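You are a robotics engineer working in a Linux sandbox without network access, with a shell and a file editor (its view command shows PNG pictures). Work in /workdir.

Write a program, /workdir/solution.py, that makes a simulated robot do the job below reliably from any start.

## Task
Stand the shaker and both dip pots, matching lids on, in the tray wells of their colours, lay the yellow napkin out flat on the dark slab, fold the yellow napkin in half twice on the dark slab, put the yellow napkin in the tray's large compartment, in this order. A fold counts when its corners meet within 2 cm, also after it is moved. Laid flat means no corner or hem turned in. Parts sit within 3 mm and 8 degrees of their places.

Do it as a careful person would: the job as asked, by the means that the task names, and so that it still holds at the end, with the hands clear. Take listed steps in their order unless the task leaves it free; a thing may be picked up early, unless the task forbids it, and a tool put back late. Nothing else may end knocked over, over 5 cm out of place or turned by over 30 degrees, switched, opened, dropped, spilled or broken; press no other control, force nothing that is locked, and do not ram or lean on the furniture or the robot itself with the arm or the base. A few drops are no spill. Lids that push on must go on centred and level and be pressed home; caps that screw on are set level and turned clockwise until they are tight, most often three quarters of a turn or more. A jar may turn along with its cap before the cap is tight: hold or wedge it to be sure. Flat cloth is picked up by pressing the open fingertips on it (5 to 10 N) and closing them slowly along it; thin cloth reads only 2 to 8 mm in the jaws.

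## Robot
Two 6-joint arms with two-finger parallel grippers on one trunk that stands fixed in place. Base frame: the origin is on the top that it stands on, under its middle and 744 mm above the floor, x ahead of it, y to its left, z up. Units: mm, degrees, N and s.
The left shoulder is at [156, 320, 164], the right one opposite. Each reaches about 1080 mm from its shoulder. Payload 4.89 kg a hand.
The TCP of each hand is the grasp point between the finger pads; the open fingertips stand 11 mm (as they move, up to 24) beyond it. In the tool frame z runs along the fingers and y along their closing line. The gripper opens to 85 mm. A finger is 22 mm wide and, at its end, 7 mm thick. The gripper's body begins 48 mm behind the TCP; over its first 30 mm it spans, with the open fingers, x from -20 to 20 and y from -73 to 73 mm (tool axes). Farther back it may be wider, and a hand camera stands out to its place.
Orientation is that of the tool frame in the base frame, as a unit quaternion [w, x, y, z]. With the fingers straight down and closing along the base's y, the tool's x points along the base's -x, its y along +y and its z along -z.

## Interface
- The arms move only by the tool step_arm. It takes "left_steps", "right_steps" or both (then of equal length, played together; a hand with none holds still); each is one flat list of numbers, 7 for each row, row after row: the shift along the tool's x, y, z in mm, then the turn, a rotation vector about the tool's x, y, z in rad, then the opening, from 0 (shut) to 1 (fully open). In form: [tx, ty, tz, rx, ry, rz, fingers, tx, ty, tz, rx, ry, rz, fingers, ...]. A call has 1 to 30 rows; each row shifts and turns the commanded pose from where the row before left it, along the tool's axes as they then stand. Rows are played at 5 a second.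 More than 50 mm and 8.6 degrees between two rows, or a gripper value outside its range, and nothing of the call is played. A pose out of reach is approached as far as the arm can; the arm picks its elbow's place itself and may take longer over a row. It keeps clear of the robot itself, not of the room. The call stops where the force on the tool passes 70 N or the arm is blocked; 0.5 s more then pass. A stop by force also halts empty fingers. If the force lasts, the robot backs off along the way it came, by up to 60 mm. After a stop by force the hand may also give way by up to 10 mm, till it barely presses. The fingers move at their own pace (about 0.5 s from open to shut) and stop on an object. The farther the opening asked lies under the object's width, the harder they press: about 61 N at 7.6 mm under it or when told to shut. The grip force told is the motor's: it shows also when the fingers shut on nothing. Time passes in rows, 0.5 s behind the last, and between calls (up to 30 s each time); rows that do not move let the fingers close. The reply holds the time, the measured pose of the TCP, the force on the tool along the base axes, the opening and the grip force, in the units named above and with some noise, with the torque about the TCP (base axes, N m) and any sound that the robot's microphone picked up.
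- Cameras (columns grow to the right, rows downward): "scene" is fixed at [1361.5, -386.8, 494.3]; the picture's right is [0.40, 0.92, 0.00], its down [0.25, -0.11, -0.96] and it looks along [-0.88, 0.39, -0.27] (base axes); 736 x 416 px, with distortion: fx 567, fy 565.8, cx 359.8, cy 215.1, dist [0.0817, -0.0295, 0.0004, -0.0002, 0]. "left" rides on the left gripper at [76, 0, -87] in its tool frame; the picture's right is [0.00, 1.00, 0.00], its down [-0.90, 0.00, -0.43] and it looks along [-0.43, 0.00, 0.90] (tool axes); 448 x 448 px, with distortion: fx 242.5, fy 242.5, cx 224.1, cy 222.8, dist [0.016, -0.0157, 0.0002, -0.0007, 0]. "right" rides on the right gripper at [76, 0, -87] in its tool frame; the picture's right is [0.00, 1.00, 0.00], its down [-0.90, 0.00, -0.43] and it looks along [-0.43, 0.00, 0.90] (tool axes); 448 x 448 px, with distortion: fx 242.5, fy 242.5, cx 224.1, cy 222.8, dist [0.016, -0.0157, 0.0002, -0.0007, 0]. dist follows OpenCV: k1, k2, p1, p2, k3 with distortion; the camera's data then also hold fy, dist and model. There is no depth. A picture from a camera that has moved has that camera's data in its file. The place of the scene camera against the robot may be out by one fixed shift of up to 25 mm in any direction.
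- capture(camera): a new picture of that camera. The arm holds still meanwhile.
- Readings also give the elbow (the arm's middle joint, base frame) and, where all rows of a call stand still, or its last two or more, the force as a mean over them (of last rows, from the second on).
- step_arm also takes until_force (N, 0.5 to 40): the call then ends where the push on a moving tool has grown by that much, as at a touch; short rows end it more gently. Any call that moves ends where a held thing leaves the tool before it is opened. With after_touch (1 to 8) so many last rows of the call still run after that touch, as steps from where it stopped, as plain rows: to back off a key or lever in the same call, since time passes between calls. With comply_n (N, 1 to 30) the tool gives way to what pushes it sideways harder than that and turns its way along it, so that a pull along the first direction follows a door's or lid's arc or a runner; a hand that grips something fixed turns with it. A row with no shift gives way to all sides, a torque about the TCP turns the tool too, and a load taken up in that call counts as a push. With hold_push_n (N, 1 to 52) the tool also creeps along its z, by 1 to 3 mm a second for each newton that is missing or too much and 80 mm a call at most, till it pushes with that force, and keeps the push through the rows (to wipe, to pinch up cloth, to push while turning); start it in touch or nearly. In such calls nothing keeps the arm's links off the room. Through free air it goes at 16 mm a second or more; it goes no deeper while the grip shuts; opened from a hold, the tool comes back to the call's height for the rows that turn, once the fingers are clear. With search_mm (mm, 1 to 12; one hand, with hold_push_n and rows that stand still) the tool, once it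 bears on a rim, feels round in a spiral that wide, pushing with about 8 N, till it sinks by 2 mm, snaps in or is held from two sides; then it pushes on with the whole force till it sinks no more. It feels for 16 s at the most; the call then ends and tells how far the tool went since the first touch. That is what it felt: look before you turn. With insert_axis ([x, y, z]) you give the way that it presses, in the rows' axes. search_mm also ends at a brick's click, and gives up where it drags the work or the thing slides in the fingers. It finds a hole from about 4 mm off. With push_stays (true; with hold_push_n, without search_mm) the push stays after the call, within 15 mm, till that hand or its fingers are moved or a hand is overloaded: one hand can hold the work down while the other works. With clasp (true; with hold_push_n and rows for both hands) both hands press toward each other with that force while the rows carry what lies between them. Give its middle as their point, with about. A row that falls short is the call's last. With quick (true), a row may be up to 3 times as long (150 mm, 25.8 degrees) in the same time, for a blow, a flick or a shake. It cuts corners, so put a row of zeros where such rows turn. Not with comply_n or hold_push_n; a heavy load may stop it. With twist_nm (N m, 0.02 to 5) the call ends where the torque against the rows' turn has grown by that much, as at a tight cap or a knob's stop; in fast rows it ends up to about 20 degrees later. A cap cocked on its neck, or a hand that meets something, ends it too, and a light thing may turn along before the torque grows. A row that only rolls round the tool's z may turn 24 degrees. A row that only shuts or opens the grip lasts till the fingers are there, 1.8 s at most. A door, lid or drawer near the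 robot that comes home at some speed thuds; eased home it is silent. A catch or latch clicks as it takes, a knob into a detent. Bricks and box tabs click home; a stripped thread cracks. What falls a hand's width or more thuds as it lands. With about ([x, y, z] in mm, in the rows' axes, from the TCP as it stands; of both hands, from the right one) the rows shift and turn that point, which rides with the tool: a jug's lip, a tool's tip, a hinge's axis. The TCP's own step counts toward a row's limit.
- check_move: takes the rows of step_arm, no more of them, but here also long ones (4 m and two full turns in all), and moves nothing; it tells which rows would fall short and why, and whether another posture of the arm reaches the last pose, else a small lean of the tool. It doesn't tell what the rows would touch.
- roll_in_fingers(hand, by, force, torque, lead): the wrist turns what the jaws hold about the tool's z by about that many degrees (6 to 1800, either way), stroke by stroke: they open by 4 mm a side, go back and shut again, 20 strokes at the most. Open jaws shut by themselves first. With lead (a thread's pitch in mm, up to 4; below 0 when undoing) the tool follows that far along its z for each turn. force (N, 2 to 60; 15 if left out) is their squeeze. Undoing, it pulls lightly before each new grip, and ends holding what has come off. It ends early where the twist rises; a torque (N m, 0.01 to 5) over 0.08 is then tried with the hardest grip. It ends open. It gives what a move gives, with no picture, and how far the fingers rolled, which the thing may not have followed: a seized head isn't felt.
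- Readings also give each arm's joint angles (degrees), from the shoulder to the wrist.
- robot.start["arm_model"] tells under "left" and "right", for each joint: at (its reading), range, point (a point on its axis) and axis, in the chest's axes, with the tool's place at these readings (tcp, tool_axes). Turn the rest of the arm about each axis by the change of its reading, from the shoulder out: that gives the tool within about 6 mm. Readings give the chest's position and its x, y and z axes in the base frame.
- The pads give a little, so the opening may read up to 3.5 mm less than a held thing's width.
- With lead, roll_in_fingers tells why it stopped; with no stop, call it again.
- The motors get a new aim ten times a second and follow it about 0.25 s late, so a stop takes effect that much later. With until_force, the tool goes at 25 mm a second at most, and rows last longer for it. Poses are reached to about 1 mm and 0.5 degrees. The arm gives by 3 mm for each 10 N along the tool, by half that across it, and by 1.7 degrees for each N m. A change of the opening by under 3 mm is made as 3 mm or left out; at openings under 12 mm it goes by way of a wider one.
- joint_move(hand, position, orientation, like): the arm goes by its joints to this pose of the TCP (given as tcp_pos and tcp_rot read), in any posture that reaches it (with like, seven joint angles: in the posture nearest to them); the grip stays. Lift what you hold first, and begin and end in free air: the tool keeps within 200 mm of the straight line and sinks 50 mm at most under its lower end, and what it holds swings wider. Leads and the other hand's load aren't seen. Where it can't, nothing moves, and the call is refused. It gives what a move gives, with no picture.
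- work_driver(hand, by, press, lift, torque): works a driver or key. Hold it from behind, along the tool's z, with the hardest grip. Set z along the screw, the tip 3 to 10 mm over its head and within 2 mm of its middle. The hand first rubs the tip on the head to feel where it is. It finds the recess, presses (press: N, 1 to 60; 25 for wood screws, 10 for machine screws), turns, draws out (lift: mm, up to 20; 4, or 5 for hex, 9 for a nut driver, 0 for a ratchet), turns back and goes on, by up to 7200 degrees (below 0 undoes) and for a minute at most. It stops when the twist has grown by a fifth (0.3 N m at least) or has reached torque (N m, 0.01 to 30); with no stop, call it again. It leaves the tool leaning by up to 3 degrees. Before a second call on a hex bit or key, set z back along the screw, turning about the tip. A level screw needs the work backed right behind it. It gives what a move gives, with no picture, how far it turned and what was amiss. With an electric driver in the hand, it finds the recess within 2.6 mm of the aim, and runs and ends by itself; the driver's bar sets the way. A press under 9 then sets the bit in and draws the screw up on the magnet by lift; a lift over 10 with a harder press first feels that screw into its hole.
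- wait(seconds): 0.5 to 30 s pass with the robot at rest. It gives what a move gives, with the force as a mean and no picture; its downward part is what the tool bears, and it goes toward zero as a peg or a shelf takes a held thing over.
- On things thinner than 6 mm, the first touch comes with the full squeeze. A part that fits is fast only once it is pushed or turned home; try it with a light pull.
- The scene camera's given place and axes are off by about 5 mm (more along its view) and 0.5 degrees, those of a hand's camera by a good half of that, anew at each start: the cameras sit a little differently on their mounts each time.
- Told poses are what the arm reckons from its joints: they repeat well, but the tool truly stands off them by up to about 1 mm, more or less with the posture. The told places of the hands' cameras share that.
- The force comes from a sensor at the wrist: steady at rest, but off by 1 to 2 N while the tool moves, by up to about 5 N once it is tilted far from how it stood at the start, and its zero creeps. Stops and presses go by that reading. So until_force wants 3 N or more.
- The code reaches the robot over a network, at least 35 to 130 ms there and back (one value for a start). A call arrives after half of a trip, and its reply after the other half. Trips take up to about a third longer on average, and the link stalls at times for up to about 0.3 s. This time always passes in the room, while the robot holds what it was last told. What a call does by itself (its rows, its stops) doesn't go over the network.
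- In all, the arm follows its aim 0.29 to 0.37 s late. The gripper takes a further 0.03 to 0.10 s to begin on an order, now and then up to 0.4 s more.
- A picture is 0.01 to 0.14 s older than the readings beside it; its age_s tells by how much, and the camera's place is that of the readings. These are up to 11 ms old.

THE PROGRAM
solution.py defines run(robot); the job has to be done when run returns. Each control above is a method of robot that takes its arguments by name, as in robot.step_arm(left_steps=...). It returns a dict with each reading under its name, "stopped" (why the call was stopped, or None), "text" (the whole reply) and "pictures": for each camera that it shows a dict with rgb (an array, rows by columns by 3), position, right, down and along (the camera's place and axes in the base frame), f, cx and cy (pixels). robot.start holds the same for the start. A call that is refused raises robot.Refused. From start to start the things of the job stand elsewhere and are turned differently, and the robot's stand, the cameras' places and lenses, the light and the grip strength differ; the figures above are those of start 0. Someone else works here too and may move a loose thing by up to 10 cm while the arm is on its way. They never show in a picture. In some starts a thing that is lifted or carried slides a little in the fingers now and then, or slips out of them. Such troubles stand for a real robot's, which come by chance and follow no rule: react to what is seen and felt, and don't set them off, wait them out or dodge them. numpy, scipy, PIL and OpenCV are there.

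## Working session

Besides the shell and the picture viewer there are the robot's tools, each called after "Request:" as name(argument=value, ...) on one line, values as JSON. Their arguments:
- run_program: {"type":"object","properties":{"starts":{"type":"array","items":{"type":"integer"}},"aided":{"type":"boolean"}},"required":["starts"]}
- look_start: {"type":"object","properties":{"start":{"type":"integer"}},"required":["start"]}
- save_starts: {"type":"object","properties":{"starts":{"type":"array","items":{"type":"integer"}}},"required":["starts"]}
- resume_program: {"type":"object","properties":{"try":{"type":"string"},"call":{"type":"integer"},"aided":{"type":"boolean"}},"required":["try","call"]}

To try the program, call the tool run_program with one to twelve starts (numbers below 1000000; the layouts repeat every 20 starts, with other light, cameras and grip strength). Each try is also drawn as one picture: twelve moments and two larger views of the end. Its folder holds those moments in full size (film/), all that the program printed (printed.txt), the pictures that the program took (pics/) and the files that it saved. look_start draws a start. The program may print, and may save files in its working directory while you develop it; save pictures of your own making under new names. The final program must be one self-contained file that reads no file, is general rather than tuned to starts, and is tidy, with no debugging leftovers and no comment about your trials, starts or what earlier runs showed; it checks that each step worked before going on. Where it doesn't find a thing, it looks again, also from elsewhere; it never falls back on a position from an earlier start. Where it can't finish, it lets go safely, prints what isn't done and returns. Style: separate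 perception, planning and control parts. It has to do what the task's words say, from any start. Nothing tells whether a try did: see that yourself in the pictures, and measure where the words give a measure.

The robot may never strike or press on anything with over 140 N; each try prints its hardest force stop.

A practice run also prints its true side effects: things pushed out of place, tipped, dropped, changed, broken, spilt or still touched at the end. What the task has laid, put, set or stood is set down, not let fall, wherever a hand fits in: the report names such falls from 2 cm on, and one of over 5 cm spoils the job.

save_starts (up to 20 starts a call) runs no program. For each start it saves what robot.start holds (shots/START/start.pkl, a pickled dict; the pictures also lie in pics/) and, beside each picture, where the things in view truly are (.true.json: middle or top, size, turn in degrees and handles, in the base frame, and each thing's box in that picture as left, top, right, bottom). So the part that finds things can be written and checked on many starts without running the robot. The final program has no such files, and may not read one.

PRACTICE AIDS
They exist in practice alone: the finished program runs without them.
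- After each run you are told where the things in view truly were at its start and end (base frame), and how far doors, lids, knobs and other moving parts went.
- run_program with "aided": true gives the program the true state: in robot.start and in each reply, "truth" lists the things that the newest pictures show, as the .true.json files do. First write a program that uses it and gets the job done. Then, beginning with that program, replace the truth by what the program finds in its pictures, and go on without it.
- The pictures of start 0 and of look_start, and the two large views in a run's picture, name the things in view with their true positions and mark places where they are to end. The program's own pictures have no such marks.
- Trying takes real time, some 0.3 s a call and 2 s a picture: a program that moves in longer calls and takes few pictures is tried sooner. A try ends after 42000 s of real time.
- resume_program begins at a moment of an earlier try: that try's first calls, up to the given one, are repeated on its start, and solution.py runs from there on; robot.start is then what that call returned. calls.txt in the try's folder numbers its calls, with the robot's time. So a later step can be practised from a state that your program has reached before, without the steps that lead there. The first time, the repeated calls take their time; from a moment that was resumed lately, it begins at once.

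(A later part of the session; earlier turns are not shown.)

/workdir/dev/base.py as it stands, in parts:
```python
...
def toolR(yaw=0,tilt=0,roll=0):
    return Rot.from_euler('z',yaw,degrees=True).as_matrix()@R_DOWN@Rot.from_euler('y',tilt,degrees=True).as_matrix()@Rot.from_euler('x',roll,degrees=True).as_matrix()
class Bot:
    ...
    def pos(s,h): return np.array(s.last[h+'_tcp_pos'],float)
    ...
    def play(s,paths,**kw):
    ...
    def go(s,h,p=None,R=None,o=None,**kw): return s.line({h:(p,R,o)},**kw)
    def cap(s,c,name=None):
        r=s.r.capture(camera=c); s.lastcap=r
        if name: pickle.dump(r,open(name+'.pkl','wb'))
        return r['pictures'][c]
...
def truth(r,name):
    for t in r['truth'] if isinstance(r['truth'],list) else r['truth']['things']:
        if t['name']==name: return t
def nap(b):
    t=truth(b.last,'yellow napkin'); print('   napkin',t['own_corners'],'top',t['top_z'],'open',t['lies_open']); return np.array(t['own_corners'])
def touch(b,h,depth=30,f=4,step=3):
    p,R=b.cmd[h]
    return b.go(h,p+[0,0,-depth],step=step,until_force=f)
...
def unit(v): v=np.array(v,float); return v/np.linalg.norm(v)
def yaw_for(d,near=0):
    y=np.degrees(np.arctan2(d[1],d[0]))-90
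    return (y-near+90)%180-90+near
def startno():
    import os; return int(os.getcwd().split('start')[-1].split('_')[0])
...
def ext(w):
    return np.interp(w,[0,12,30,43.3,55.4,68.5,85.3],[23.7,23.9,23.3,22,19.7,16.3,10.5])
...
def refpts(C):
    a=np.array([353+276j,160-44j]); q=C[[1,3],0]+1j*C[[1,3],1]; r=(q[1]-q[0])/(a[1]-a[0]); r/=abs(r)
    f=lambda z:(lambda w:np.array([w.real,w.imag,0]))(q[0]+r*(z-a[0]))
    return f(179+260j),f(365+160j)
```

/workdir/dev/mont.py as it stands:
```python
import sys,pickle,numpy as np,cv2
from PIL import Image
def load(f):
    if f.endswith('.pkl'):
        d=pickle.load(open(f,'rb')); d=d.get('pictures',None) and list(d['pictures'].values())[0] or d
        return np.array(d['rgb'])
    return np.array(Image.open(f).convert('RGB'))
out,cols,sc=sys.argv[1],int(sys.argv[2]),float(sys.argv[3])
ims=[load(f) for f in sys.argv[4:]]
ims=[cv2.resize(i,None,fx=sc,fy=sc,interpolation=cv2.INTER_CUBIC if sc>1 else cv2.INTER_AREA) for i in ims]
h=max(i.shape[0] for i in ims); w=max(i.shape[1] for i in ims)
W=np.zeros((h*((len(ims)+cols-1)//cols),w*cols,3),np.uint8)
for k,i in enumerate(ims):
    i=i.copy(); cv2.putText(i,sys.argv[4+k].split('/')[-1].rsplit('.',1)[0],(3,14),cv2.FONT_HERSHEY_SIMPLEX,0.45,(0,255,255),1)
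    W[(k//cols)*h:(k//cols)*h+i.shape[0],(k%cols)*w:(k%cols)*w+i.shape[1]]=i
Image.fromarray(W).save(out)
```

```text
truly, at the end (base frame, mm): bamboo tasting tray middle [323.0, 432.0, 1.0], turned -102.0 degrees; salsa pot middle [409.0, -265.0, 12.0], turned -143.0 degrees; salsa pot lid middle [322.0, -407.0, 4.0], turned 134.0 degrees; guacamole pot middle [431.0, -389.0, 12.0], turned 157.0 degrees; guacamole pot lid middle [156.0, -314.0, 4.0], turned 41.0 degrees; pepper shaker middle [313.0, -288.0, 21.0], turned 127.0 degrees; yellow napkin middle [359.0, 1.0, 4.0], its own corners [[368.0, 74.0, -9.0], [291.0, -35.0, 22.0], [447.0, 105.0, -9.0], [448.0, -48.0, -7.0]], 31% lying open; dark slab top [313.0, 25.0, -10.0], turned -96.0 degrees; tray's large compartment top [278.0, 441.0, -3.0], turned -102.0 degrees
   napkin [[328.0, 116.0, -9.0], [461.0, 163.0, -9.0], [391.0, 68.0, -7.0], [277.0, -161.0, -8.0]] top 16.0 open 0.43
yaws 6.756735340115966 6.756735340115966
STOP stopped in row 4 (right hand): the force on the tool changed by as much as was asked; the commanded pose now lies on the row's line, as far along as the tool got
pinch t 17.7 right [311.7, 126.1, 16.7] cmd [311.6 126.2  14.7] F [0.7, 0.0, 5.6] w 1.6 g 52.4 q [52.4, 29.2, 0.0, 105.9, 135.6, 89.9, 45.5] None
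up t 18.6 right [311.4, 125.9, 23.8] cmd [311.6 126.2  24.7] F [-0.1, 0.4, 0.7] w 1.6 g 52.4 q [52.4, 28.4, 0.0, 105.6, 134.4, 89.9, 45.5] None
pinch t 28.5 left [449.2, 161.9, 74.5] cmd [447.3 142.2  72.9] F [0.1, 0.6, -0.1] w 29.6 g 0.1 q [16.9, 8.3, 0.0, 124.9, 133.1, 90.0, -156.4] None
up t 30.1 left [448.9, 161.9, 84.2] cmd [447.3 142.2  82.9] F [0.4, 0.5, -0.6] w 0.0 g 42.5 q [16.9, 7.2, 0.0, 124.2, 131.4, 90.0, -156.4] None
 t 36.5 left [314.6, 178.9, 320.3] cmd [313. 160. 390.] F [-0.1, 0.0, -1.1] w 0.0 g 42.2 q [21.0, -23.2, 0.0, 112.0, 88.8, 90.1, -68.8] None
 t 36.5 right [312.9, 25.5, 259.6] cmd [313.   26.3 390. ] F [-0.1, 1.3, 0.3] w 1.6 g 52.0 q [45.2, 1.7, 0.0, 101.1, 102.6, 89.8, -45.0] None
   napkin [[385.0, 53.0, 6.0], [219.0, 12.0, 59.0], [282.0, 88.0, 179.0], [416.0, -54.0, -8.0]] top 247.0 open 0.2
STOP stopped in row 14 (right hand): the force on the tool passed its limit at 107 N (the readings are from after the stop); the commanded pose is now the measured one
 t 47.5 left [492.4, 160.3, 19.0] cmd [493. 160.  18.] F [-0.3, 0.4, 0.1] w 0.0 g 42.8 q [15.7, 19.2, 0.0, 121.5, 140.4, 90.1, -74.2] None
 t 47.5 right [491.6, 26.4, 17.1] cmd [493.   26.3  18. ] F [-0.6, 0.6, 1.6] w 1.6 g 52.8 q [33.3, 31.1, 0.0, 102.3, 133.7, 89.6, -56.7] None
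   napkin [[368.0, 74.0, -9.0], [291.0, -35.0, 22.0], [447.0, 105.0, -9.0], [448.0, -48.0, -7.0]] top 30.0 open 0.31
127.79625201225281

start 89: the program ran to its end; ended at 56 s after 31 calls; force stops 1, the hardest at 96 N; side effects: none; picture: runs/006_start89/film.png
truly, at the start (base frame, mm): bamboo tasting tray middle [323.0, 432.0, 1.0], turned -102.0 degrees; salsa pot middle [409.0, -265.0, 12.0], turned -143.0 degrees; salsa pot lid middle [321.0, -407.0, 4.0], turned 134.0 degrees; guacamole pot middle [431.0, -389.0, 12.0], turned 157.0 degrees; guacamole pot lid middle [156.0, -314.0, 4.0], turned 41.0 degrees; pepper shaker middle [313.0, -288.0, 21.0], turned 127.0 degrees; yellow napkin middle [323.0, 13.0, -4.0], its own corners [[328.0, 116.0, -9.0], [461.0, 162.0, -9.0], [391.0, 68.0, -7.0], [277.0, -161.0, -8.0]], 43% lying open; dark slab top [313.0, 25.0, -10.0], turned -96.0 degrees; tray's large compartment top [278.0, 441.0, -3.0], turned -102.0 degrees
truly, at the end (base frame, mm): bamboo tasting tray middle [323.0, 432.0, 1.0], turned -102.0 degrees; salsa pot middle [409.0, -265.0, 12.0], turned -143.0 degrees; salsa pot lid middle [321.0, -407.0, 4.0], turned 134.0 degrees; guacamole pot middle [431.0, -389.0, 12.0], turned 157.0 degrees; guacamole pot lid middle [156.0, -314.0, 4.0], turned 41.0 degrees; pepper shaker middle [313.0, -288.0, 21.0], turned 127.0 degrees; yellow napkin middle [370.0, 11.0, 2.0], its own corners [[442.0, 27.0, -9.0], [282.0, 3.0, 17.0], [467.0, 101.0, -9.0], [415.0, -119.0, -8.0]], 33% lying open; dark slab top [313.0, 25.0, -10.0], turned -96.0 degrees; tray's large compartment top [278.0, 441.0, -3.0], turned -102.0 degrees
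   napkin [[328.0, 116.0, -9.0], [461.0, 162.0, -9.0], [391.0, 68.0, -7.0], [277.0, -161.0, -8.0]] top 16.0 open 0.43
yaws 6.680621200652553 6.680621200652581
STOP stopped in row 5 (right hand): the force on the tool changed by as much as was asked; the commanded pose now lies on the row's line, as far along as the tool got
pinch t 19.7 right [313.2, 114.1, 16.6] cmd [312.9 113.4  14.4] F [0.7, -0.9, 4.9] w 1.6 g 49.7 q [51.6, 28.2, 0.0, 107.5, 136.0, 90.2, 44.5] None
up t 20.6 right [313.0, 113.7, 23.9] cmd [312.9 113.4  24.4] F [0.1, 0.3, -0.2] w 1.6 g 48.4 q [51.6, 27.4, 0.0, 107.3, 134.9, 90.1, 44.5] None
pinch t 30.5 left [449.3, 147.3, 71.8] cmd [448.7 129.3  71.9] F [0.3, 0.1, 0.2] w 46.4 g 0.0 q [18.7, 9.6, 0.0, 123.8, 133.5, 90.2, -154.5] None
up t 32.1 left [449.1, 147.2, 81.3] cmd [448.7 129.3  81.9] F [0.5, 0.8, -0.3] w 0.0 g 39.2 q [18.7, 8.5, 0.0, 123.2, 131.9, 90.2, -154.5] None
 t 38.5 left [313.7, 176.9, 317.7] cmd [313. 160. 390.] F [0.4, 0.1, 0.1] w 0.0 g 39.0 q [21.3, -23.3, 0.0, 112.5, 89.4, 90.0, -68.6] None
 t 38.5 right [312.8, 25.6, 259.2] cmd [313.   26.3 390. ] F [-0.1, 0.2, 0.3] w 1.6 g 49.2 q [45.2, 1.5, 0.0, 101.5, 103.2, 89.9, -44.9] None
   napkin [[428.0, 17.0, -9.0], [242.0, -35.0, 72.0], [300.0, 97.0, 204.0], [399.0, -48.0, -9.0]] top 259.0 open 0.21
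STOP stopped in row 15 (right hand): the force on the tool passed its limit at 96 N (the readings are from after the stop); the commanded pose is now the measured one
 t 49.5 left [491.4, 160.7, 17.5] cmd [493. 160.  18.] F [0.3, 0.4, 0.1] w 0.0 g 39.2 q [15.5, 19.2, 0.0, 121.9, 141.0, 90.0, -74.3] None
 t 49.5 right [491.1, 26.9, 16.4] cmd [493.   26.3  18. ] F [-0.2, 0.4, 0.9] w 1.6 g 48.7 q [33.1, 31.1, 0.0, 102.4, 133.8, 89.0, -57.0] None
   napkin [[442.0, 27.0, -9.0], [282.0, 3.0, 17.0], [467.0, 101.0, -9.0], [415.0, -119.0, -8.0]] top 36.0 open 0.33
137.9949471950531

start 109: the program ran to its end; ended at 48 s after 31 calls; force stops 1, the hardest at 108 N; side effects: none; picture: runs/006_start109/film.png
truly, at the start (base frame, mm): bamboo tasting tray middle [323.0, 432.0, 1.0], turned -102.0 degrees; salsa pot middle [409.0, -265.0, 12.0], turned -143.0 degrees; salsa pot lid middle [322.0, -407.0, 4.0], turned 134.0 degrees; guacamole pot middle [431.0, -389.0, 12.0], turned 157.0 degrees; guacamole pot lid middle [156.0, -314.0, 4.0], turned 41.0 degrees; pepper shaker middle [313.0, -288.0, 21.0], turned 127.0 degrees; yellow napkin middle [323.0, 13.0, -4.0], its own corners [[328.0, 116.0, -9.0], [461.0, 163.0, -9.0], [391.0, 68.0, -7.0], [277.0, -161.0, -8.0]], 43% lying open; dark slab top [313.0, 25.0, -10.0], turned -96.0 degrees; tray's large compartment top [278.0, 441.0, -3.0], turned -102.0 degrees
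truly, at the end (base frame, mm): bamboo tasting tray middle [323.0, 432.0, 1.0], turned -102.0 degrees; salsa pot middle [409.0, -265.0, 12.0], turned -143.0 degrees; salsa pot lid middle [322.0, -407.0, 4.0], turned 134.0 degrees; guacamole pot middle [431.0, -389.0, 12.0], turned 157.0 degrees; guacamole pot lid middle [156.0, -314.0, 4.0], turned 41.0 degrees; pepper shaker middle [313.0, -288.0, 21.0], turned 127.0 degrees; yellow napkin middle [366.0, -8.0, 2.0], its own corners [[375.0, 66.0, -8.0], [300.0, -4.0, 13.0], [444.0, 97.0, -9.0], [368.0, -62.0, -9.0]], 30% lying open; dark slab top [313.0, 25.0, -10.0], turned -96.0 degrees; tray's large compartment top [278.0, 441.0, -3.0], turned -102.0 degrees
   napkin [[328.0, 116.0, -9.0], [461.0, 163.0, -9.0], [391.0, 68.0, -7.0], [277.0, -161.0, -8.0]] top 16.0 open 0.43
yaws 6.756735340115966 6.756735340115966
STOP stopped in row 4 (right hand): the force on the tool changed by as much as was asked; the commanded pose now lies on the row's line, as far along as the tool got
pinch t 13.0 right [312.9, 117.1, 16.7] cmd [312.5 118.2  15.6] F [0.0, -1.0, 5.2] w 1.9 g 41.0 q [51.7, 28.4, 0.0, 107.0, 135.6, 89.8, 44.5] None
up t 13.9 right [312.2, 117.5, 24.3] cmd [312.5 118.2  24.6] F [0.1, -0.2, -0.5] w 1.5 g 40.9 q [51.7, 27.7, 0.0, 106.7, 134.5, 89.7, 44.5] None
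pinch t 23.5 left [448.9, 152.0, 72.1] cmd [448.3 134.3  72.3] F [0.5, 0.3, 0.1] w 38.0 g 0.0 q [18.0, 9.3, 0.0, 124.1, 133.1, 89.9, -155.0] None
up t 24.4 left [448.5, 152.0, 81.9] cmd [448.3 134.3  81.3] F [-0.1, 0.4, -0.2] w 0.0 g 33.2 q [18.1, 8.2, 0.0, 123.5, 131.5, 89.9, -155.0] None
 t 30.6 left [314.7, 176.9, 318.4] cmd [313. 160. 390.] F [0.0, 0.1, -0.5] w 0.0 g 33.0 q [21.3, -22.9, 0.0, 112.1, 89.0, 90.1, -68.2] None
 t 30.6 right [314.3, 24.9, 258.7] cmd [313.   26.3 390. ] F [0.0, 0.2, -0.5] w 1.5 g 40.8 q [44.9, 1.7, 0.0, 101.2, 102.8, 89.6, -45.5] None
   napkin [[350.0, 48.0, -5.0], [263.0, -9.0, 48.0], [311.0, 95.0, 194.0], [363.0, -66.0, -7.0]] top 246.0 open 0.16
STOP stopped in row 14 (right hand): the force on the tool passed its limit at 108 N (the readings are from after the stop); the commanded pose is now the measured one
 t 41.5 left [492.0, 160.0, 17.9] cmd [493. 160.  18.] F [-0.3, -0.3, -0.4] w 0.0 g 33.4 q [15.7, 19.4, 0.0, 121.5, 140.4, 90.1, -73.9] None
 t 41.5 right [490.9, 26.3, 16.2] cmd [493.   26.3  18. ] F [-0.6, -0.5, 0.1] w 1.5 g 41.3 q [33.1, 31.2, 0.0, 102.3, 133.5, 89.0, -57.2] None
   napkin [[375.0, 66.0, -8.0], [300.0, -4.0, 13.0], [444.0, 97.0, -9.0], [368.0, -62.0, -9.0]] top 29.0 open 0.3
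118.93979239463806

start 129: the program ran to its end; ended at 76 s after 32 calls; force stops 0; side effects: none; picture: runs/006_start129/film.png
truly, at the start (base frame, mm): bamboo tasting tray middle [323.0, 432.0, 1.0], turned -102.0 degrees; salsa pot middle [409.0, -265.0, 12.0], turned -143.0 degrees; salsa pot lid middle [321.0, -407.0, 4.0], turned 134.0 degrees; guacamole pot middle [431.0, -389.0, 12.0], turned 157.0 degrees; guacamole pot lid middle [156.0, -314.0, 4.0], turned 41.0 degrees; pepper shaker middle [313.0, -288.0, 21.0], turned 127.0 degrees; yellow napkin middle [323.0, 13.0, -4.0], its own corners [[328.0, 116.0, -9.0], [461.0, 162.0, -9.0], [391.0, 68.0, -7.0], [277.0, -161.0, -8.0]], 43% lying open; dark slab top [313.0, 25.0, -10.0], turned -96.0 degrees; tray's large compartment top [278.0, 441.0, -3.0], turned -102.0 degrees
truly, at the end (base frame, mm): bamboo tasting tray middle [323.0, 432.0, 1.0], turned -102.0 degrees; salsa pot middle [409.0, -265.0, 12.0], turned -143.0 degrees; salsa pot lid middle [321.0, -407.0, 4.0], turned 134.0 degrees; guacamole pot middle [431.0, -389.0, 12.0], turned 157.0 degrees; guacamole pot lid middle [156.0, -314.0, 4.0], turned 41.0 degrees; pepper shaker middle [313.0, -288.0, 21.0], turned 127.0 degrees; yellow napkin middle [310.0, -67.0, 0.0], its own corners [[284.0, -167.0, -9.0], [300.0, -58.0, -9.0], [508.0, -121.0, 1.0], [216.0, -104.0, -8.0]], 27% lying open; dark slab top [313.0, 25.0, -10.0], turned -96.0 degrees; tray's large compartment top [278.0, 441.0, -3.0], turned -102.0 degrees
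   napkin [[328.0, 116.0, -9.0], [461.0, 162.0, -9.0], [391.0, 68.0, -7.0], [277.0, -161.0, -8.0]] top 16.0 open 0.43
yaws 6.680621200652553 -35.431186238601754
STOP stopped in row 5 (right hand): the force on the tool changed by as much as was asked; the commanded pose now lies on the row's line, as far along as the tool got
pinch t 31.0 right [361.8, 55.0, 16.7] cmd [362.3  55.3  14.5] F [0.0, -0.1, 8.0] w 2.0 g 15.6 q [43.7, 25.3, 0.0, 112.5, 138.1, 89.8, 79.4] None
up t 31.9 right [361.6, 54.1, 24.6] cmd [362.3  55.3  24.5] F [-0.2, 0.1, -0.2] w 2.0 g 15.5 q [43.6, 24.4, 0.0, 112.3, 136.9, 89.7, 79.4] None
STOP stopped in row 5 (left hand): the force on the tool changed by as much as was asked; the commanded pose now lies on the row's line, as far along as the tool got
pinch t 50.9 left [448.9, 133.9, 15.8] cmd [448.2 133.3  13.6] F [0.2, 0.9, 4.9] w 0.0 g 0.0 q [20.3, 17.4, 0.0, 125.2, 142.4, 90.3, -153.2] None
up t 51.8 left [448.5, 134.1, 23.0] cmd [448.2 133.3  23.6] F [1.0, 0.8, 0.2] w 0.0 g 0.1 q [20.3, 16.4, 0.0, 124.9, 141.1, 90.3, -153.2] None
 t 58.9 left [313.9, 159.7, 390.0] cmd [313. 160. 390.] F [1.0, 0.5, -1.0] w 0.0 g 0.1 q [24.1, -20.4, 0.0, 100.1, 79.8, 90.0, -65.8] None
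 t 58.9 right [312.6, -105.6, 389.4] cmd [ 313. -102.  390.] F [0.2, 0.5, 0.8] w 2.0 g 15.6 q [31.6, -14.8, 0.0, 96.5, 81.9, 89.6, 121.8] None
   napkin [[277.0, -149.0, -9.0], [351.0, -85.0, 88.0], [312.0, -125.0, 361.0], [301.0, -96.0, 89.0]] top 377.0 open 0.11
 t 69.8 left [493.8, 160.6, 17.2] cmd [493. 160.  18.] F [0.5, 1.5, 0.0] w 0.0 g 0.1 q [15.6, 19.5, 0.0, 121.6, 140.9, 90.1, -74.4] None
 t 69.8 right [493.3, -104.6, 16.8] cmd [ 493. -102.   18.] F [-1.3, 0.6, 2.2] w 2.0 g 15.3 q [21.4, 22.6, 0.0, 116.8, 139.4, 89.6, 111.6] None
   napkin [[284.0, -167.0, -9.0], [300.0, -58.0, -9.0], [508.0, -121.0, 1.0], [216.0, -104.0, -8.0]] top 24.0 open 0.27
194.07503390312195

start 149: the program ran to its end; ended at 79 s after 32 calls; force stops 0; side effects: none; picture: runs/006_start149/film.png
truly, at the start (base frame, mm): bamboo tasting tray middle [323.0, 432.0, 1.0], turned -102.0 degrees; salsa pot middle [409.0, -265.0, 12.0], turned -143.0 degrees; salsa pot lid middle [321.0, -407.0, 4.0], turned 134.0 degrees; guacamole pot middle [431.0, -389.0, 12.0], turned 157.0 degrees; guacamole pot lid middle [156.0, -314.0, 4.0], turned 41.0 degrees; pepper shaker middle [313.0, -288.0, 21.0], turned 127.0 degrees; yellow napkin middle [323.0, 13.0, -4.0], its own corners [[328.0, 116.0, -9.0], [461.0, 162.0, -9.0], [391.0, 68.0, -7.0], [277.0, -161.0, -8.0]], 43% lying open; dark slab top [313.0, 25.0, -10.0], turned -96.0 degrees; tray's large compartment top [278.0, 441.0, -3.0], turned -102.0 degrees
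truly, at the end (base frame, mm): bamboo tasting tray middle [323.0, 432.0, 1.0], turned -102.0 degrees; salsa pot middle [409.0, -265.0, 12.0], turned -143.0 degrees; salsa pot lid middle [321.0, -407.0, 4.0], turned 134.0 degrees; guacamole pot middle [431.0, -389.0, 12.0], turned 157.0 degrees; guacamole pot lid middle [156.0, -314.0, 4.0], turned 41.0 degrees; pepper shaker middle [313.0, -288.0, 21.0], turned 127.0 degrees; yellow napkin middle [415.0, -26.0, 0.0], its own corners [[521.0, -58.0, -4.0], [482.0, 147.0, 7.0], [516.0, -116.0, -5.0], [288.0, -149.0, -8.0]], 41% lying open; dark slab top [313.0, 25.0, -10.0], turned -96.0 degrees; tray's large compartment top [278.0, 441.0, -3.0], turned -102.0 degrees
   napkin [[328.0, 116.0, -9.0], [461.0, 162.0, -9.0], [391.0, 68.0, -7.0], [277.0, -161.0, -8.0]] top 16.0 open 0.43
yaws 6.680621200652553 -35.431186238601754
STOP stopped in row 4 (right hand): the force on the tool changed by as much as was asked; the commanded pose now lies on the row's line, as far along as the tool got
pinch t 18.4 right [367.5, 62.4, 16.7] cmd [366.9  61.8  14.9] F [-0.3, -0.8, 5.1] w 3.5 g 8.3 q [43.9, 26.3, 0.0, 110.4, 136.5, 89.9, 79.2] None
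up t 19.3 right [367.1, 61.8, 24.2] cmd [366.9  61.8  24.9] F [-0.3, 0.2, -0.3] w 3.5 g 8.3 q [43.9, 25.5, 0.0, 110.3, 135.6, 89.8, 79.2] None
STOP stopped in row 5 (left hand): the force on the tool changed by as much as was asked; the commanded pose now lies on the row's line, as far along as the tool got
pinch t 52.5 left [447.4, 141.6, 15.4] cmd [447.3 141.3  13.3] F [-0.4, 0.3, 5.6] w 1.1 g 76.9 q [19.3, 16.8, 0.0, 126.3, 143.0, 89.9, -153.9] None
up t 53.4 left [447.1, 141.8, 22.4] cmd [447.3 141.3  23.3] F [0.7, 0.0, -0.2] w 0.9 g 77.1 q [19.3, 15.7, 0.0, 126.1, 141.8, 89.9, -153.9] None
 t 60.5 left [311.4, 157.9, 390.5] cmd [313. 160. 390.] F [0.1, -9.6, -0.4] w 0.9 g 76.4 q [24.3, -20.5, 0.0, 100.1, 79.7, 89.6, -65.8] None
 t 60.5 right [313.9, -100.9, 389.7] cmd [ 313. -102.  390.] F [0.2, 10.2, -0.3] w 2.0 g 76.5 q [32.0, -14.3, 0.0, 96.1, 82.1, 89.5, 122.0] None
   napkin [[327.0, -65.0, 365.0], [297.0, 140.0, 364.0], [314.0, -118.0, 366.0], [334.0, -106.0, 122.0]] top 392.0 open 0.15
 t 71.5 left [492.7, 157.8, 18.6] cmd [493. 160.  18.] F [-0.4, -7.5, 0.1] w 0.9 g 76.8 q [15.7, 19.3, 0.0, 121.9, 141.4, 89.6, -74.4] None
 t 71.5 right [494.0, -100.0, 20.8] cmd [ 493. -102.   18.] F [-1.8, 7.8, 8.1] w 2.0 g 77.3 q [21.7, 22.4, 0.0, 116.3, 139.0, 89.3, 111.5] None
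   napkin [[521.0, -58.0, -4.0], [482.0, 147.0, 7.0], [516.0, -116.0, -5.0], [288.0, -149.0, -8.0]] top 34.0 open 0.41
222.87006044387817

start 169: the program ran to its end; ended at 59 s after 32 calls; force stops 0; side effects: none; picture: runs/006_start169/film.png
truly, at the start (base frame, mm): bamboo tasting tray middle [323.0, 432.0, 1.0], turned -102.0 degrees; salsa pot middle [409.0, -265.0, 12.0], turned -143.0 degrees; salsa pot lid middle [322.0, -407.0, 4.0], turned 134.0 degrees; guacamole pot middle [431.0, -389.0, 12.0], turned 157.0 degrees; guacamole pot lid middle [156.0, -314.0, 4.0], turned 41.0 degrees; pepper shaker middle [313.0, -288.0, 21.0], turned 127.0 degrees; yellow napkin middle [323.0, 13.0, -4.0], its own corners [[328.0, 116.0, -9.0], [461.0, 163.0, -9.0], [391.0, 68.0, -7.0], [277.0, -161.0, -8.0]], 43% lying open; dark slab top [313.0, 25.0, -10.0], turned -96.0 degrees; tray's large compartment top [278.0, 441.0, -3.0], turned -102.0 degrees
truly, at the end (base frame, mm): bamboo tasting tray middle [323.0, 432.0, 1.0], turned -102.0 degrees; salsa pot middle [409.0, -265.0, 12.0], turned -143.0 degrees; salsa pot lid middle [322.0, -407.0, 4.0], turned 134.0 degrees; guacamole pot middle [431.0, -389.0, 12.0], turned 157.0 degrees; guacamole pot lid middle [156.0, -314.0, 4.0], turned 41.0 degrees; pepper shaker middle [313.0, -288.0, 21.0], turned 127.0 degrees; yellow napkin middle [412.0, -88.0, -1.0], its own corners [[513.0, -40.0, 4.0], [369.0, -62.0, -9.0], [506.0, -116.0, -6.0], [271.0, -156.0, -7.0]], 29% lying open; dark slab top [313.0, 25.0, -10.0], turned -96.0 degrees; tray's large compartment top [278.0, 441.0, -3.0], turned -102.0 degrees
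   napkin [[328.0, 116.0, -9.0], [461.0, 163.0, -9.0], [391.0, 68.0, -7.0], [277.0, -161.0, -8.0]] top 16.0 open 0.43
yaws 6.756735340115966 -35.71999471857731
STOP stopped in row 4 (right hand): the force on the tool changed by as much as was asked; the commanded pose now lies on the row's line, as far along as the tool got
pinch t 17.4 right [370.7, 67.5, 16.8] cmd [370.4  66.8  14.7] F [-0.7, -1.3, 7.3] w 4.3 g 8.8 q [44.0, 26.8, 0.0, 109.8, 136.8, 89.9, 79.6] None
up t 18.3 right [370.5, 67.2, 24.0] cmd [370.4  66.8  24.7] F [-0.2, 0.0, -0.5] w 4.3 g 8.3 q [44.0, 26.0, 0.0, 109.6, 135.8, 89.9, 79.6] None
STOP stopped in row 5 (left hand): the force on the tool changed by as much as was asked; the commanded pose now lies on the row's line, as far along as the tool got
pinch t 32.8 left [446.9, 148.9, 14.1] cmd [446.6 148.2  12.3] F [-1.7, 0.9, 6.1] w 0.0 g 26.7 q [18.6, 16.5, 0.0, 127.1, 143.5, 90.0, -154.6] None
up t 33.7 left [446.8, 148.9, 22.1] cmd [446.6 148.2  22.3] F [-0.4, -0.2, -0.4] w 0.0 g 26.4 q [18.6, 15.4, 0.0, 126.8, 142.1, 90.0, -154.6] None
 t 40.7 left [312.9, 159.9, 389.9] cmd [313. 160. 390.] F [-0.1, -0.2, -0.2] w 0.0 g 26.2 q [24.0, -20.5, 0.0, 100.3, 79.7, 89.8, -66.0] None
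 t 40.7 right [312.9, -102.7, 388.7] cmd [ 313. -102.  390.] F [0.2, -0.3, -0.5] w 4.3 g 8.0 q [32.2, -14.6, 0.0, 96.5, 82.3, 90.1, 122.0] None
   napkin [[335.0, -50.0, 375.0], [328.0, -68.0, 235.0], [314.0, -118.0, 366.0], [286.0, -141.0, 131.0]] top 394.0 open 0.11
 t 51.8 left [493.8, 160.1, 18.1] cmd [493. 160.  18.] F [-0.3, 0.2, 0.1] w 0.0 g 27.2 q [15.5, 19.4, 0.0, 121.6, 140.9, 89.8, -74.6] None
 t 51.8 right [493.7, -101.2, 17.6] cmd [ 493. -102.   18.] F [-1.2, 0.2, 4.2] w 4.3 g 8.4 q [21.8, 22.8, 0.0, 116.2, 138.8, 89.7, 111.5] None
   napkin [[513.0, -40.0, 4.0], [369.0, -62.0, -9.0], [506.0, -116.0, -6.0], [271.0, -156.0, -7.0]] top 26.0 open 0.29
175.30377745628357

start 189: the program ran to its end; ended at 68 s after 32 calls; force stops 0; side effects: none; picture: runs/006_start189/film.png
truly, at the start (base frame, mm): bamboo tasting tray middle [323.0, 432.0, 1.0], turned -102.0 degrees; salsa pot middle [409.0, -265.0, 12.0], turned -143.0 degrees; salsa pot lid middle [321.0, -407.0, 4.0], turned 134.0 degrees; guacamole pot middle [431.0, -389.0, 12.0], turned 157.0 degrees; guacamole pot lid middle [156.0, -314.0, 4.0], turned 41.0 degrees; pepper shaker middle [313.0, -288.0, 21.0], turned 127.0 degrees; yellow napkin middle [323.0, 13.0, -4.0], its own corners [[328.0, 116.0, -9.0], [461.0, 162.0, -9.0], [391.0, 68.0, -7.0], [277.0, -161.0, -8.0]], 43% lying open; dark slab top [313.0, 25.0, -10.0], turned -96.0 degrees; tray's large compartment top [278.0, 441.0, -3.0], turned -102.0 degrees
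truly, at the end (base frame, mm): bamboo tasting tray middle [323.0, 432.0, 1.0], turned -102.0 degrees; salsa pot middle [409.0, -265.0, 12.0], turned -143.0 degrees; salsa pot lid middle [321.0, -407.0, 4.0], turned 134.0 degrees; guacamole pot middle [431.0, -389.0, 12.0], turned 157.0 degrees; guacamole pot lid middle [156.0, -314.0, 4.0], turned 41.0 degrees; pepper shaker middle [313.0, -288.0, 21.0], turned 127.0 degrees; yellow napkin middle [320.0, 149.0, -1.0], its own corners [[301.0, 107.0, 3.0], [462.0, 140.0, 0.0], [335.0, 134.0, -9.0], [301.0, 153.0, -8.0]], 43% lying open; dark slab top [313.0, 25.0, -10.0], turned -96.0 degrees; tray's large compartment top [278.0, 441.0, -3.0], turned -102.0 degrees
   napkin [[328.0, 116.0, -9.0], [461.0, 162.0, -9.0], [391.0, 68.0, -7.0], [277.0, -161.0, -8.0]] top 16.0 open 0.43
yaws 6.680621200652553 -35.431186238601754
STOP stopped in row 4 (right hand): the force on the tool changed by as much as was asked; the commanded pose now lies on the row's line, as far along as the tool got
pinch t 14.3 right [367.5, 62.0, 15.8] cmd [366.9  61.8  14.1] F [-0.3, -1.1, 6.5] w 0.0 g 38.4 q [43.9, 26.2, 0.0, 111.1, 137.8, 89.9, 79.2] None
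up t 15.2 right [367.1, 61.0, 23.8] cmd [366.9  61.8  24.1] F [0.1, -0.6, -0.5] w 0.0 g 38.8 q [43.8, 25.3, 0.0, 110.9, 136.6, 89.9, 79.2] None
STOP stopped in row 5 (left hand): the force on the tool changed by as much as was asked; the commanded pose now lies on the row's line, as far along as the tool got
pinch t 43.5 left [448.1, 141.7, 15.8] cmd [447.3 141.3  13.7] F [-0.5, -0.1, 8.1] w 1.9 g 5.2 q [19.3, 16.8, 0.0, 126.1, 142.6, 89.9, -154.0] None
up t 44.4 left [447.2, 142.0, 23.0] cmd [447.3 141.3  23.7] F [0.0, 0.0, -0.3] w 1.9 g 4.7 q [19.3, 15.8, 0.0, 125.9, 141.3, 89.9, -154.0] None
 t 51.5 left [313.1, 159.9, 389.9] cmd [313. 160. 390.] F [0.1, -0.2, -0.5] w 1.9 g 4.8 q [24.2, -20.4, 0.0, 100.1, 79.7, 90.2, -65.9] None
 t 51.5 right [311.7, -104.7, 389.2] cmd [ 313. -102.  390.] F [-0.1, 0.1, -0.8] w 0.0 g 38.6 q [32.1, -14.8, 0.0, 96.6, 82.1, 90.1, 121.8] None
   napkin [[313.0, 120.0, 81.0], [302.0, 140.0, 345.0], [346.0, 145.0, 89.0], [306.0, 175.0, -8.0]] top 375.0 open 0.16
 t 62.5 left [493.1, 160.0, 17.0] cmd [493. 160.  18.] F [-0.5, -0.3, 0.5] w 1.9 g 4.3 q [15.7, 19.5, 0.0, 121.7, 141.1, 90.2, -74.5] None
 t 62.5 right [493.4, -102.7, 17.8] cmd [ 493. -102.   18.] F [-0.1, -0.2, 0.5] w 0.0 g 38.3 q [21.6, 22.5, 0.0, 116.8, 139.8, 89.7, 111.4] None
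   napkin [[301.0, 107.0, 3.0], [462.0, 140.0, 0.0], [335.0, 134.0, -9.0], [301.0, 153.0, -8.0]] top 23.0 open 0.43
145.6129207611084

start 209: the program ran to its end; ended at 71 s after 32 calls; force stops 0; side effects: none; picture: runs/006_start209/film.png
truly, at the start (base frame, mm): bamboo tasting tray middle [323.0, 432.0, 1.0], turned -102.0 degrees; salsa pot middle [409.0, -265.0, 12.0], turned -143.0 degrees; salsa pot lid middle [322.0, -407.0, 4.0], turned 134.0 degrees; guacamole pot middle [431.0, -389.0, 12.0], turned 157.0 degrees; guacamole pot lid middle [156.0, -314.0, 4.0], turned 41.0 degrees; pepper shaker middle [313.0, -288.0, 21.0], turned 127.0 degrees; yellow napkin middle [323.0, 13.0, -4.0], its own corners [[328.0, 116.0, -9.0], [461.0, 163.0, -9.0], [391.0, 68.0, -7.0], [277.0, -161.0, -8.0]], 43% lying open; dark slab top [313.0, 25.0, -10.0], turned -96.0 degrees; tray's large compartment top [278.0, 441.0, -3.0], turned -102.0 degrees
truly, at the end (base frame, mm): bamboo tasting tray middle [323.0, 432.0, 1.0], turned -102.0 degrees; salsa pot middle [409.0, -265.0, 12.0], turned -143.0 degrees; salsa pot lid middle [322.0, -407.0, 4.0], turned 134.0 degrees; guacamole pot middle [431.0, -389.0, 12.0], turned 157.0 degrees; guacamole pot lid middle [156.0, -314.0, 4.0], turned 41.0 degrees; pepper shaker middle [313.0, -288.0, 21.0], turned 127.0 degrees; yellow napkin middle [406.0, -106.0, 3.0], its own corners [[412.0, -91.0, -3.0], [365.0, -134.0, -9.0], [503.0, -114.0, -7.0], [296.0, -197.0, -8.0]], 23% lying open; dark slab top [313.0, 25.0, -10.0], turned -96.0 degrees; tray's large compartment top [278.0, 441.0, -3.0], turned -102.0 degrees
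   napkin [[328.0, 116.0, -9.0], [461.0, 163.0, -9.0], [391.0, 68.0, -7.0], [277.0, -161.0, -8.0]] top 16.0 open 0.43
yaws 6.756735340115966 -35.71999471857731
STOP stopped in row 5 (right hand): the force on the tool changed by as much as was asked; the commanded pose now lies on the row's line, as far along as the tool got
pinch t 16.7 right [360.2, 52.2, 16.7] cmd [359.9  52.2  14.4] F [1.2, -0.9, 5.3] w 2.1 g 22.5 q [43.8, 25.1, 0.0, 112.7, 137.9, 90.2, 79.6] None
up t 17.7 right [360.0, 52.1, 24.8] cmd [359.9  52.2  24.4] F [0.2, 0.0, 0.3] w 2.1 g 22.6 q [43.8, 24.2, 0.0, 112.4, 136.6, 90.1, 79.5] None
STOP stopped in row 5 (left hand): the force on the tool changed by as much as was asked; the commanded pose now lies on the row's line, as far along as the tool got
pinch t 45.9 left [449.0, 130.2, 15.8] cmd [448.8 130.3  13.8] F [0.3, -0.5, 4.9] w 2.1 g 17.8 q [20.7, 17.5, 0.0, 125.2, 143.0, 90.1, -152.5] None
up t 46.9 left [448.9, 130.3, 23.6] cmd [448.8 130.3  23.8] F [0.7, -0.9, -0.7] w 2.1 g 16.7 q [20.7, 16.5, 0.0, 124.9, 141.7, 90.2, -152.5] None
STOP stopped in row 14 (left hand): the held thing left the tool; the commanded pose is now the measured one
 t 54.1 left [312.2, 159.4, 389.4] cmd [312.2 159.4 389.4] F [0.3, -1.3, -0.6] w 0.0 g 0.1 q [24.3, -20.5, 0.0, 100.3, 79.9, 90.1, -65.4] None
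 t 54.1 right [312.1, -101.6, 391.3] cmd [ 312.1 -101.8  391.4] F [0.2, 0.5, -0.1] w 2.1 g 22.7 q [32.6, -14.0, 0.0, 95.6, 81.3, 90.3, 122.5] None
   napkin [[331.0, -89.0, 290.0], [373.0, -128.0, 166.0], [322.0, -114.0, 357.0], [258.0, -180.0, 161.0]] top 381.0 open 0.13
 t 65.3 left [492.5, 159.7, 19.2] cmd [493. 160.  18.] F [0.7, -0.8, -0.1] w 0.0 g 0.0 q [15.7, 19.2, 0.0, 121.7, 140.9, 90.1, -74.1] None
 t 65.3 right [493.6, -101.7, 18.5] cmd [ 493. -102.   18.] F [-1.0, 0.5, 3.0] w 2.1 g 22.3 q [22.0, 22.8, 0.0, 116.0, 138.4, 90.4, 112.0] None
   napkin [[412.0, -91.0, -3.0], [365.0, -134.0, -9.0], [503.0, -114.0, -7.0], [296.0, -197.0, -8.0]] top 25.0 open 0.23
210.47553706169128

start 229: the program ran to its end; ended at 91 s after 32 calls; force stops 0; side effects: none; picture: runs/006_start229/film.png
truly, at the start (base frame, mm): bamboo tasting tray middle [323.0, 432.0, 1.0], turned -102.0 degrees; salsa pot middle [409.0, -265.0, 12.0], turned -143.0 degrees; salsa pot lid middle [321.0, -407.0, 4.0], turned 134.0 degrees; guacamole pot middle [431.0, -389.0, 12.0], turned 157.0 degrees; guacamole pot lid middle [156.0, -314.0, 4.0], turned 41.0 degrees; pepper shaker middle [313.0, -288.0, 21.0], turned 127.0 degrees; yellow napkin middle [323.0, 13.0, -4.0], its own corners [[328.0, 116.0, -9.0], [461.0, 162.0, -9.0], [391.0, 68.0, -7.0], [277.0, -161.0, -8.0]], 43% lying open; dark slab top [313.0, 25.0, -10.0], turned -96.0 degrees; tray's large compartment top [278.0, 441.0, -3.0], turned -102.0 degrees
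truly, at the end (base frame, mm): bamboo tasting tray middle [323.0, 432.0, 1.0], turned -102.0 degrees; salsa pot middle [409.0, -265.0, 12.0], turned -143.0 degrees; salsa pot lid middle [321.0, -407.0, 4.0], turned 134.0 degrees; guacamole pot middle [431.0, -389.0, 12.0], turned 157.0 degrees; guacamole pot lid middle [156.0, -314.0, 4.0], turned 41.0 degrees; pepper shaker middle [313.0, -288.0, 21.0], turned 127.0 degrees; yellow napkin middle [368.0, 32.0, -6.0], its own corners [[219.0, 190.0, -9.0], [497.0, 167.0, 16.0], [487.0, -123.0, -4.0], [250.0, -109.0, -9.0]], 82% lying open; dark slab top [313.0, 25.0, -10.0], turned -96.0 degrees; tray's large compartment top [278.0, 441.0, -3.0], turned -102.0 degrees
   napkin [[328.0, 116.0, -9.0], [461.0, 162.0, -9.0], [391.0, 68.0, -7.0], [277.0, -161.0, -8.0]] top 16.0 open 0.43
yaws 6.680621200652553 -35.431186238601754
STOP stopped in row 5 (right hand): the force on the tool changed by as much as was asked; the commanded pose now lies on the row's line, as far along as the tool got
pinch t 31.8 right [362.2, 55.1, 16.2] cmd [362.3  55.3  15. ] F [0.2, 0.7, 3.4] w 1.5 g 88.7 q [43.8, 25.4, 0.0, 112.2, 137.7, 90.1, 79.3] None
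up t 32.7 right [362.3, 54.7, 23.5] cmd [362.3  55.3  24. ] F [-0.3, 0.0, 0.0] w 1.5 g 89.0 q [43.8, 24.7, 0.0, 111.9, 136.5, 90.2, 79.3] None
STOP stopped in row 5 (left hand): the force on the tool changed by as much as was asked; the commanded pose now lies on the row's line, as far along as the tool got
pinch t 66.1 left [449.1, 134.0, 16.1] cmd [448.2 133.3  14.6] F [-1.1, -0.4, 6.3] w 2.0 g 26.6 q [20.1, 17.3, 0.0, 125.2, 142.2, 89.7, -153.4] None
up t 67.0 left [448.6, 134.2, 23.1] cmd [448.2 133.3  23.6] F [-0.1, -0.7, 0.2] w 2.0 g 27.0 q [20.1, 16.4, 0.0, 125.0, 141.0, 89.8, -153.4] None
 t 74.0 left [314.5, 161.4, 390.0] cmd [313. 160. 390.] F [0.6, -0.4, -0.4] w 2.0 g 27.3 q [23.6, -20.5, 0.0, 100.2, 79.7, 89.7, -66.7] None
 t 74.0 right [312.0, -101.7, 390.9] cmd [ 313. -102.  390.] F [-0.2, 0.0, -0.2] w 1.5 g 88.7 q [32.5, -14.1, 0.0, 95.8, 81.5, 90.2, 122.4] None
   napkin [[314.0, 182.0, 76.0], [301.0, 165.0, 359.0], [311.0, -122.0, 366.0], [335.0, -117.0, 92.0]] top 378.0 open 0.12
 t 84.8 left [493.5, 160.0, 16.9] cmd [493. 160.  18.] F [-0.9, -0.4, 0.7] w 2.0 g 27.3 q [15.4, 19.5, 0.0, 121.7, 141.1, 89.7, -74.8] None
 t 84.8 right [493.0, -102.4, 18.5] cmd [ 493. -102.   18.] F [-0.6, 0.0, 0.4] w 1.5 g 88.4 q [21.9, 22.6, 0.0, 116.3, 138.8, 90.2, 111.9] None
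   napkin [[219.0, 190.0, -9.0], [497.0, 167.0, 16.0], [487.0, -123.0, -4.0], [250.0, -109.0, -9.0]] top 20.0 open 0.82
210.09604501724243
```

```bash
cd /workdir; for s in 229 149 9; do cat runs/006_start$s/calls.txt | head -20 | tr '\n' ';'; echo; done; python3 dev/mont.py dev/a.png 4 0.75 runs/006_start{229,149}/{t0.png,p0.pkl,p1.pkl,t1.png};  python3 dev/mont.py dev/b.png 3 0.7 runs/006_start{229,149}/s?.pkl
```

```text
1 2.6 s step_arm;2 2.6 s capture;3 4.8 s step_arm;4 7.1 s step_arm;5 8.0 s step_arm;6 9.5 s step_arm;7 31.8 s step_arm;8 32.7 s step_arm;9 32.8 s capture;10 34.2 s step_arm;11 40.2 s step_arm;12 41.9 s step_arm;13 42.8 s step_arm;14 44.5 s step_arm;15 66.1 s step_arm;16 67.0 s step_arm;17 67.1 s capture;18 69.0 s step_arm;19 72.5 s step_arm;20 74.0 s wait;
1 3.5 s step_arm;2 3.5 s capture;3 5.8 s step_arm;4 8.4 s step_arm;5 9.3 s step_arm;6 10.8 s step_arm;7 18.4 s step_arm;8 19.3 s step_arm;9 19.4 s capture;10 20.9 s step_arm;11 26.0 s step_arm;12 27.8 s step_arm;13 28.7 s step_arm;14 30.2 s step_arm;15 52.5 s step_arm;16 53.4 s step_arm;17 53.5 s capture;18 55.4 s step_arm;19 58.9 s step_arm;20 60.5 s wait;
1 2.6 s step_arm;2 2.7 s capture;3 5.0 s step_arm;4 7.7 s step_arm;5 8.6 s step_arm;6 10.2 s step_arm;7 13.7 s step_arm;8 14.6 s step_arm;9 14.7 s capture;10 20.7 s step_arm;11 22.4 s step_arm;12 23.3 s step_arm;13 24.2 s step_arm;14 25.1 s step_arm;15 26.7 s step_arm;16 26.8 s capture;17 27.9 s step_arm;18 31.4 s step_arm;19 33.0 s wait;20 33.1 s capture;
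```

View /workdir/dev/a.png

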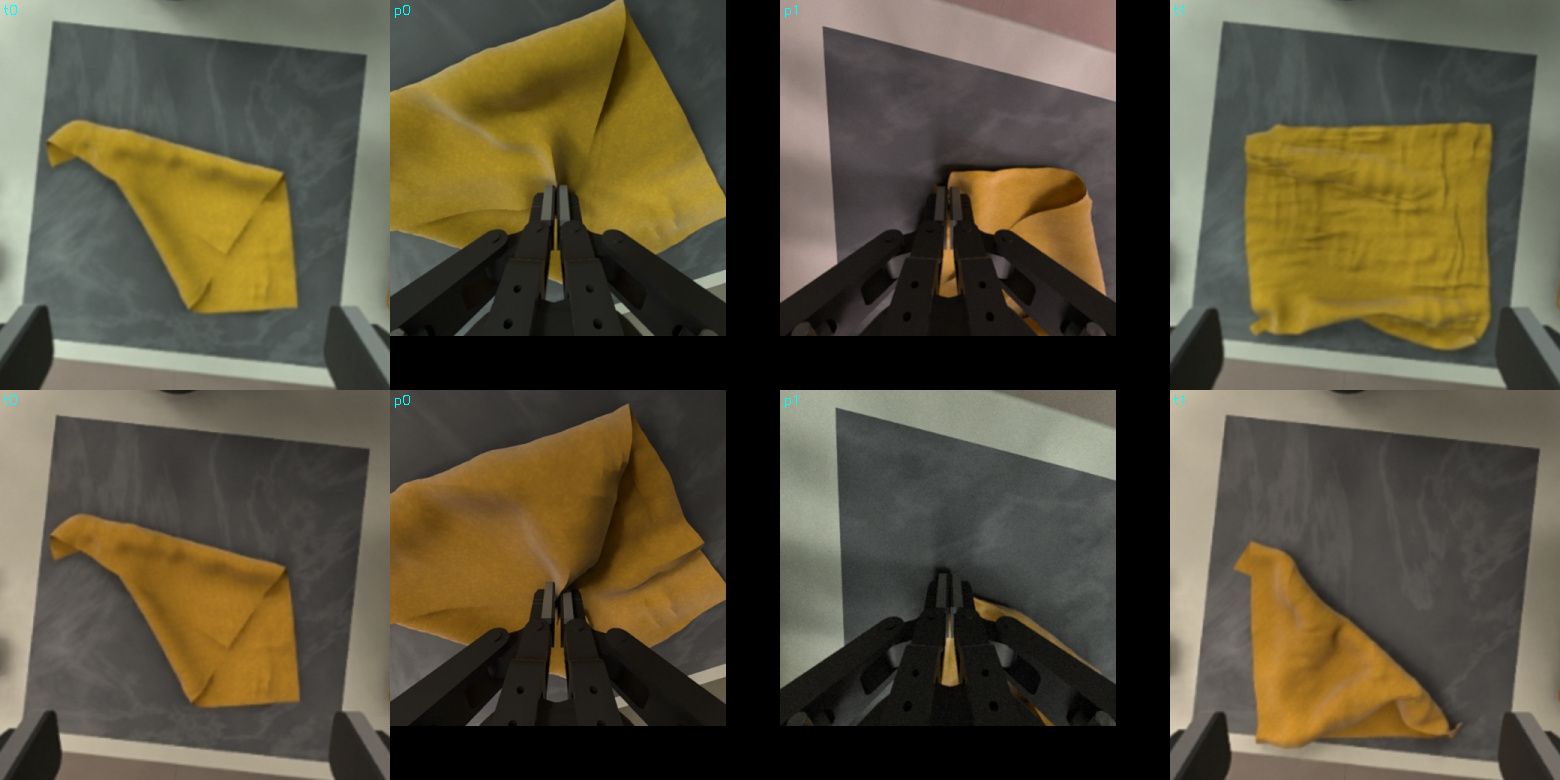

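View /workdir/dev/b.png

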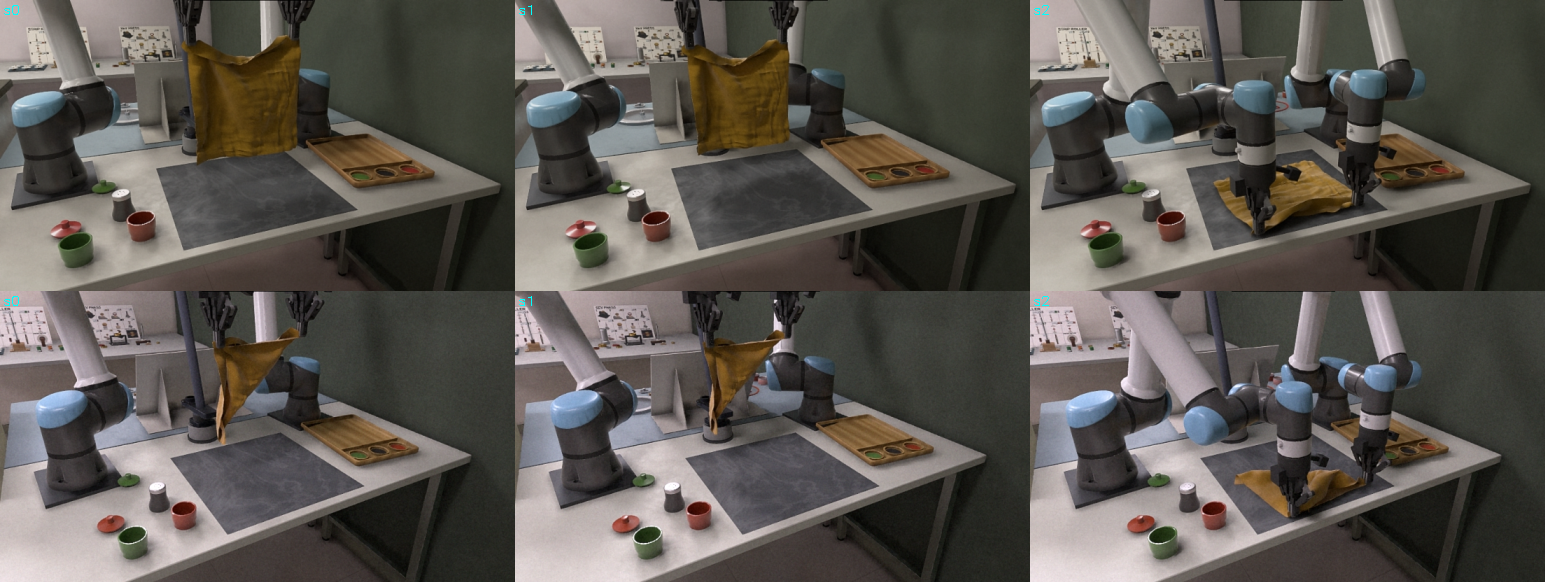

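```bash
cd /workdir; cat >> dev/base.py <<'E'
_log=[]
def print(*a):
    with open('log.txt','a') as f: f.write(' '.join(str(x) for x in a)+'\n')
def brief(b,h,tag=''):
    L=b.last; print(tag,'t',L['time'],'z',L[h+'_tcp_pos'][2],'Fz',L[h+'_ft_force'][2],'w',L[h+'_width'],'g',L[h+'_grip_force'],(L['stopped'] or '')[:60])
E
cat > dev/e5.py <<'E'
def run(robot):
    b=Bot(robot); t0=time.time(); k=startno()//20
    S=np.array(truth(robot.start,'dark slab')['top']); z0=S[2]
    C=nap(b); F2,F0=refpts(C); c1=C[1]*[1,1,0]
    u=unit(F2-c1); v=np.array([-u[1],u[0],0]); w0=38; h='left'
    b.go('right',[350,-250,250],toolR(0))
    xy=c1+u*16+v*(w0/2+8)
    if k==0: xy=xy+[0,-200,0]
    R=toolR(yaw_for(v,0))
    b.go(h,[xy[0],xy[1],z0+70],R,w0/85); b.go(h,[xy[0],xy[1],z0+32])
    touch(b,h,f=3,depth=15); p=b.pos(h); zc=p[2]-ext(w0); brief(b,h,'touch')
    P=lambda w,pr:(np.array([xy[0],xy[1],zc+ext(w)-pr]),R,w/85)
    b.play({h:[P(w0,1.5)]*2}); brief(b,h,'press')
    seq={0:[30,22,14,0,0,0],1:[30,22,14,0,0,0],2:[0,0,0],3:[30,22,14,8,0,0],4:[14],5:[30,22,14]}[k]
    for w in seq:
        b.play({h:[P(w,1.5)]}); brief(b,h,w)
    if k==4:
        b.play({h:[P(14,-3)]}); brief(b,h,'ease'); b.play({h:[P(0,-3)]}); brief(b,h,'shut')
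    if k==5:
        b.play({h:[P(14,0)]}); brief(b,h,'ease'); b.play({h:[P(0,0)]}); brief(b,h,'shut')
    for i in range(2): b.last=robot.wait(seconds=1); brief(b,h,'wait')
    b.cap(h,'p0')
    b.play({h:[P(0,-10)]}); brief(b,h,'up')
    b.play({h:[P(0,-10)]}); brief(b,h,'again')
    b.play({h:[P(0,-40),P(0,-70)]}); brief(b,h,'up'); nap(b); b.cap(h,'p1')
    print(time.time()-t0)
E
cat dev/base.py dev/e5.py > solution.py
```

```text
(no output)
```

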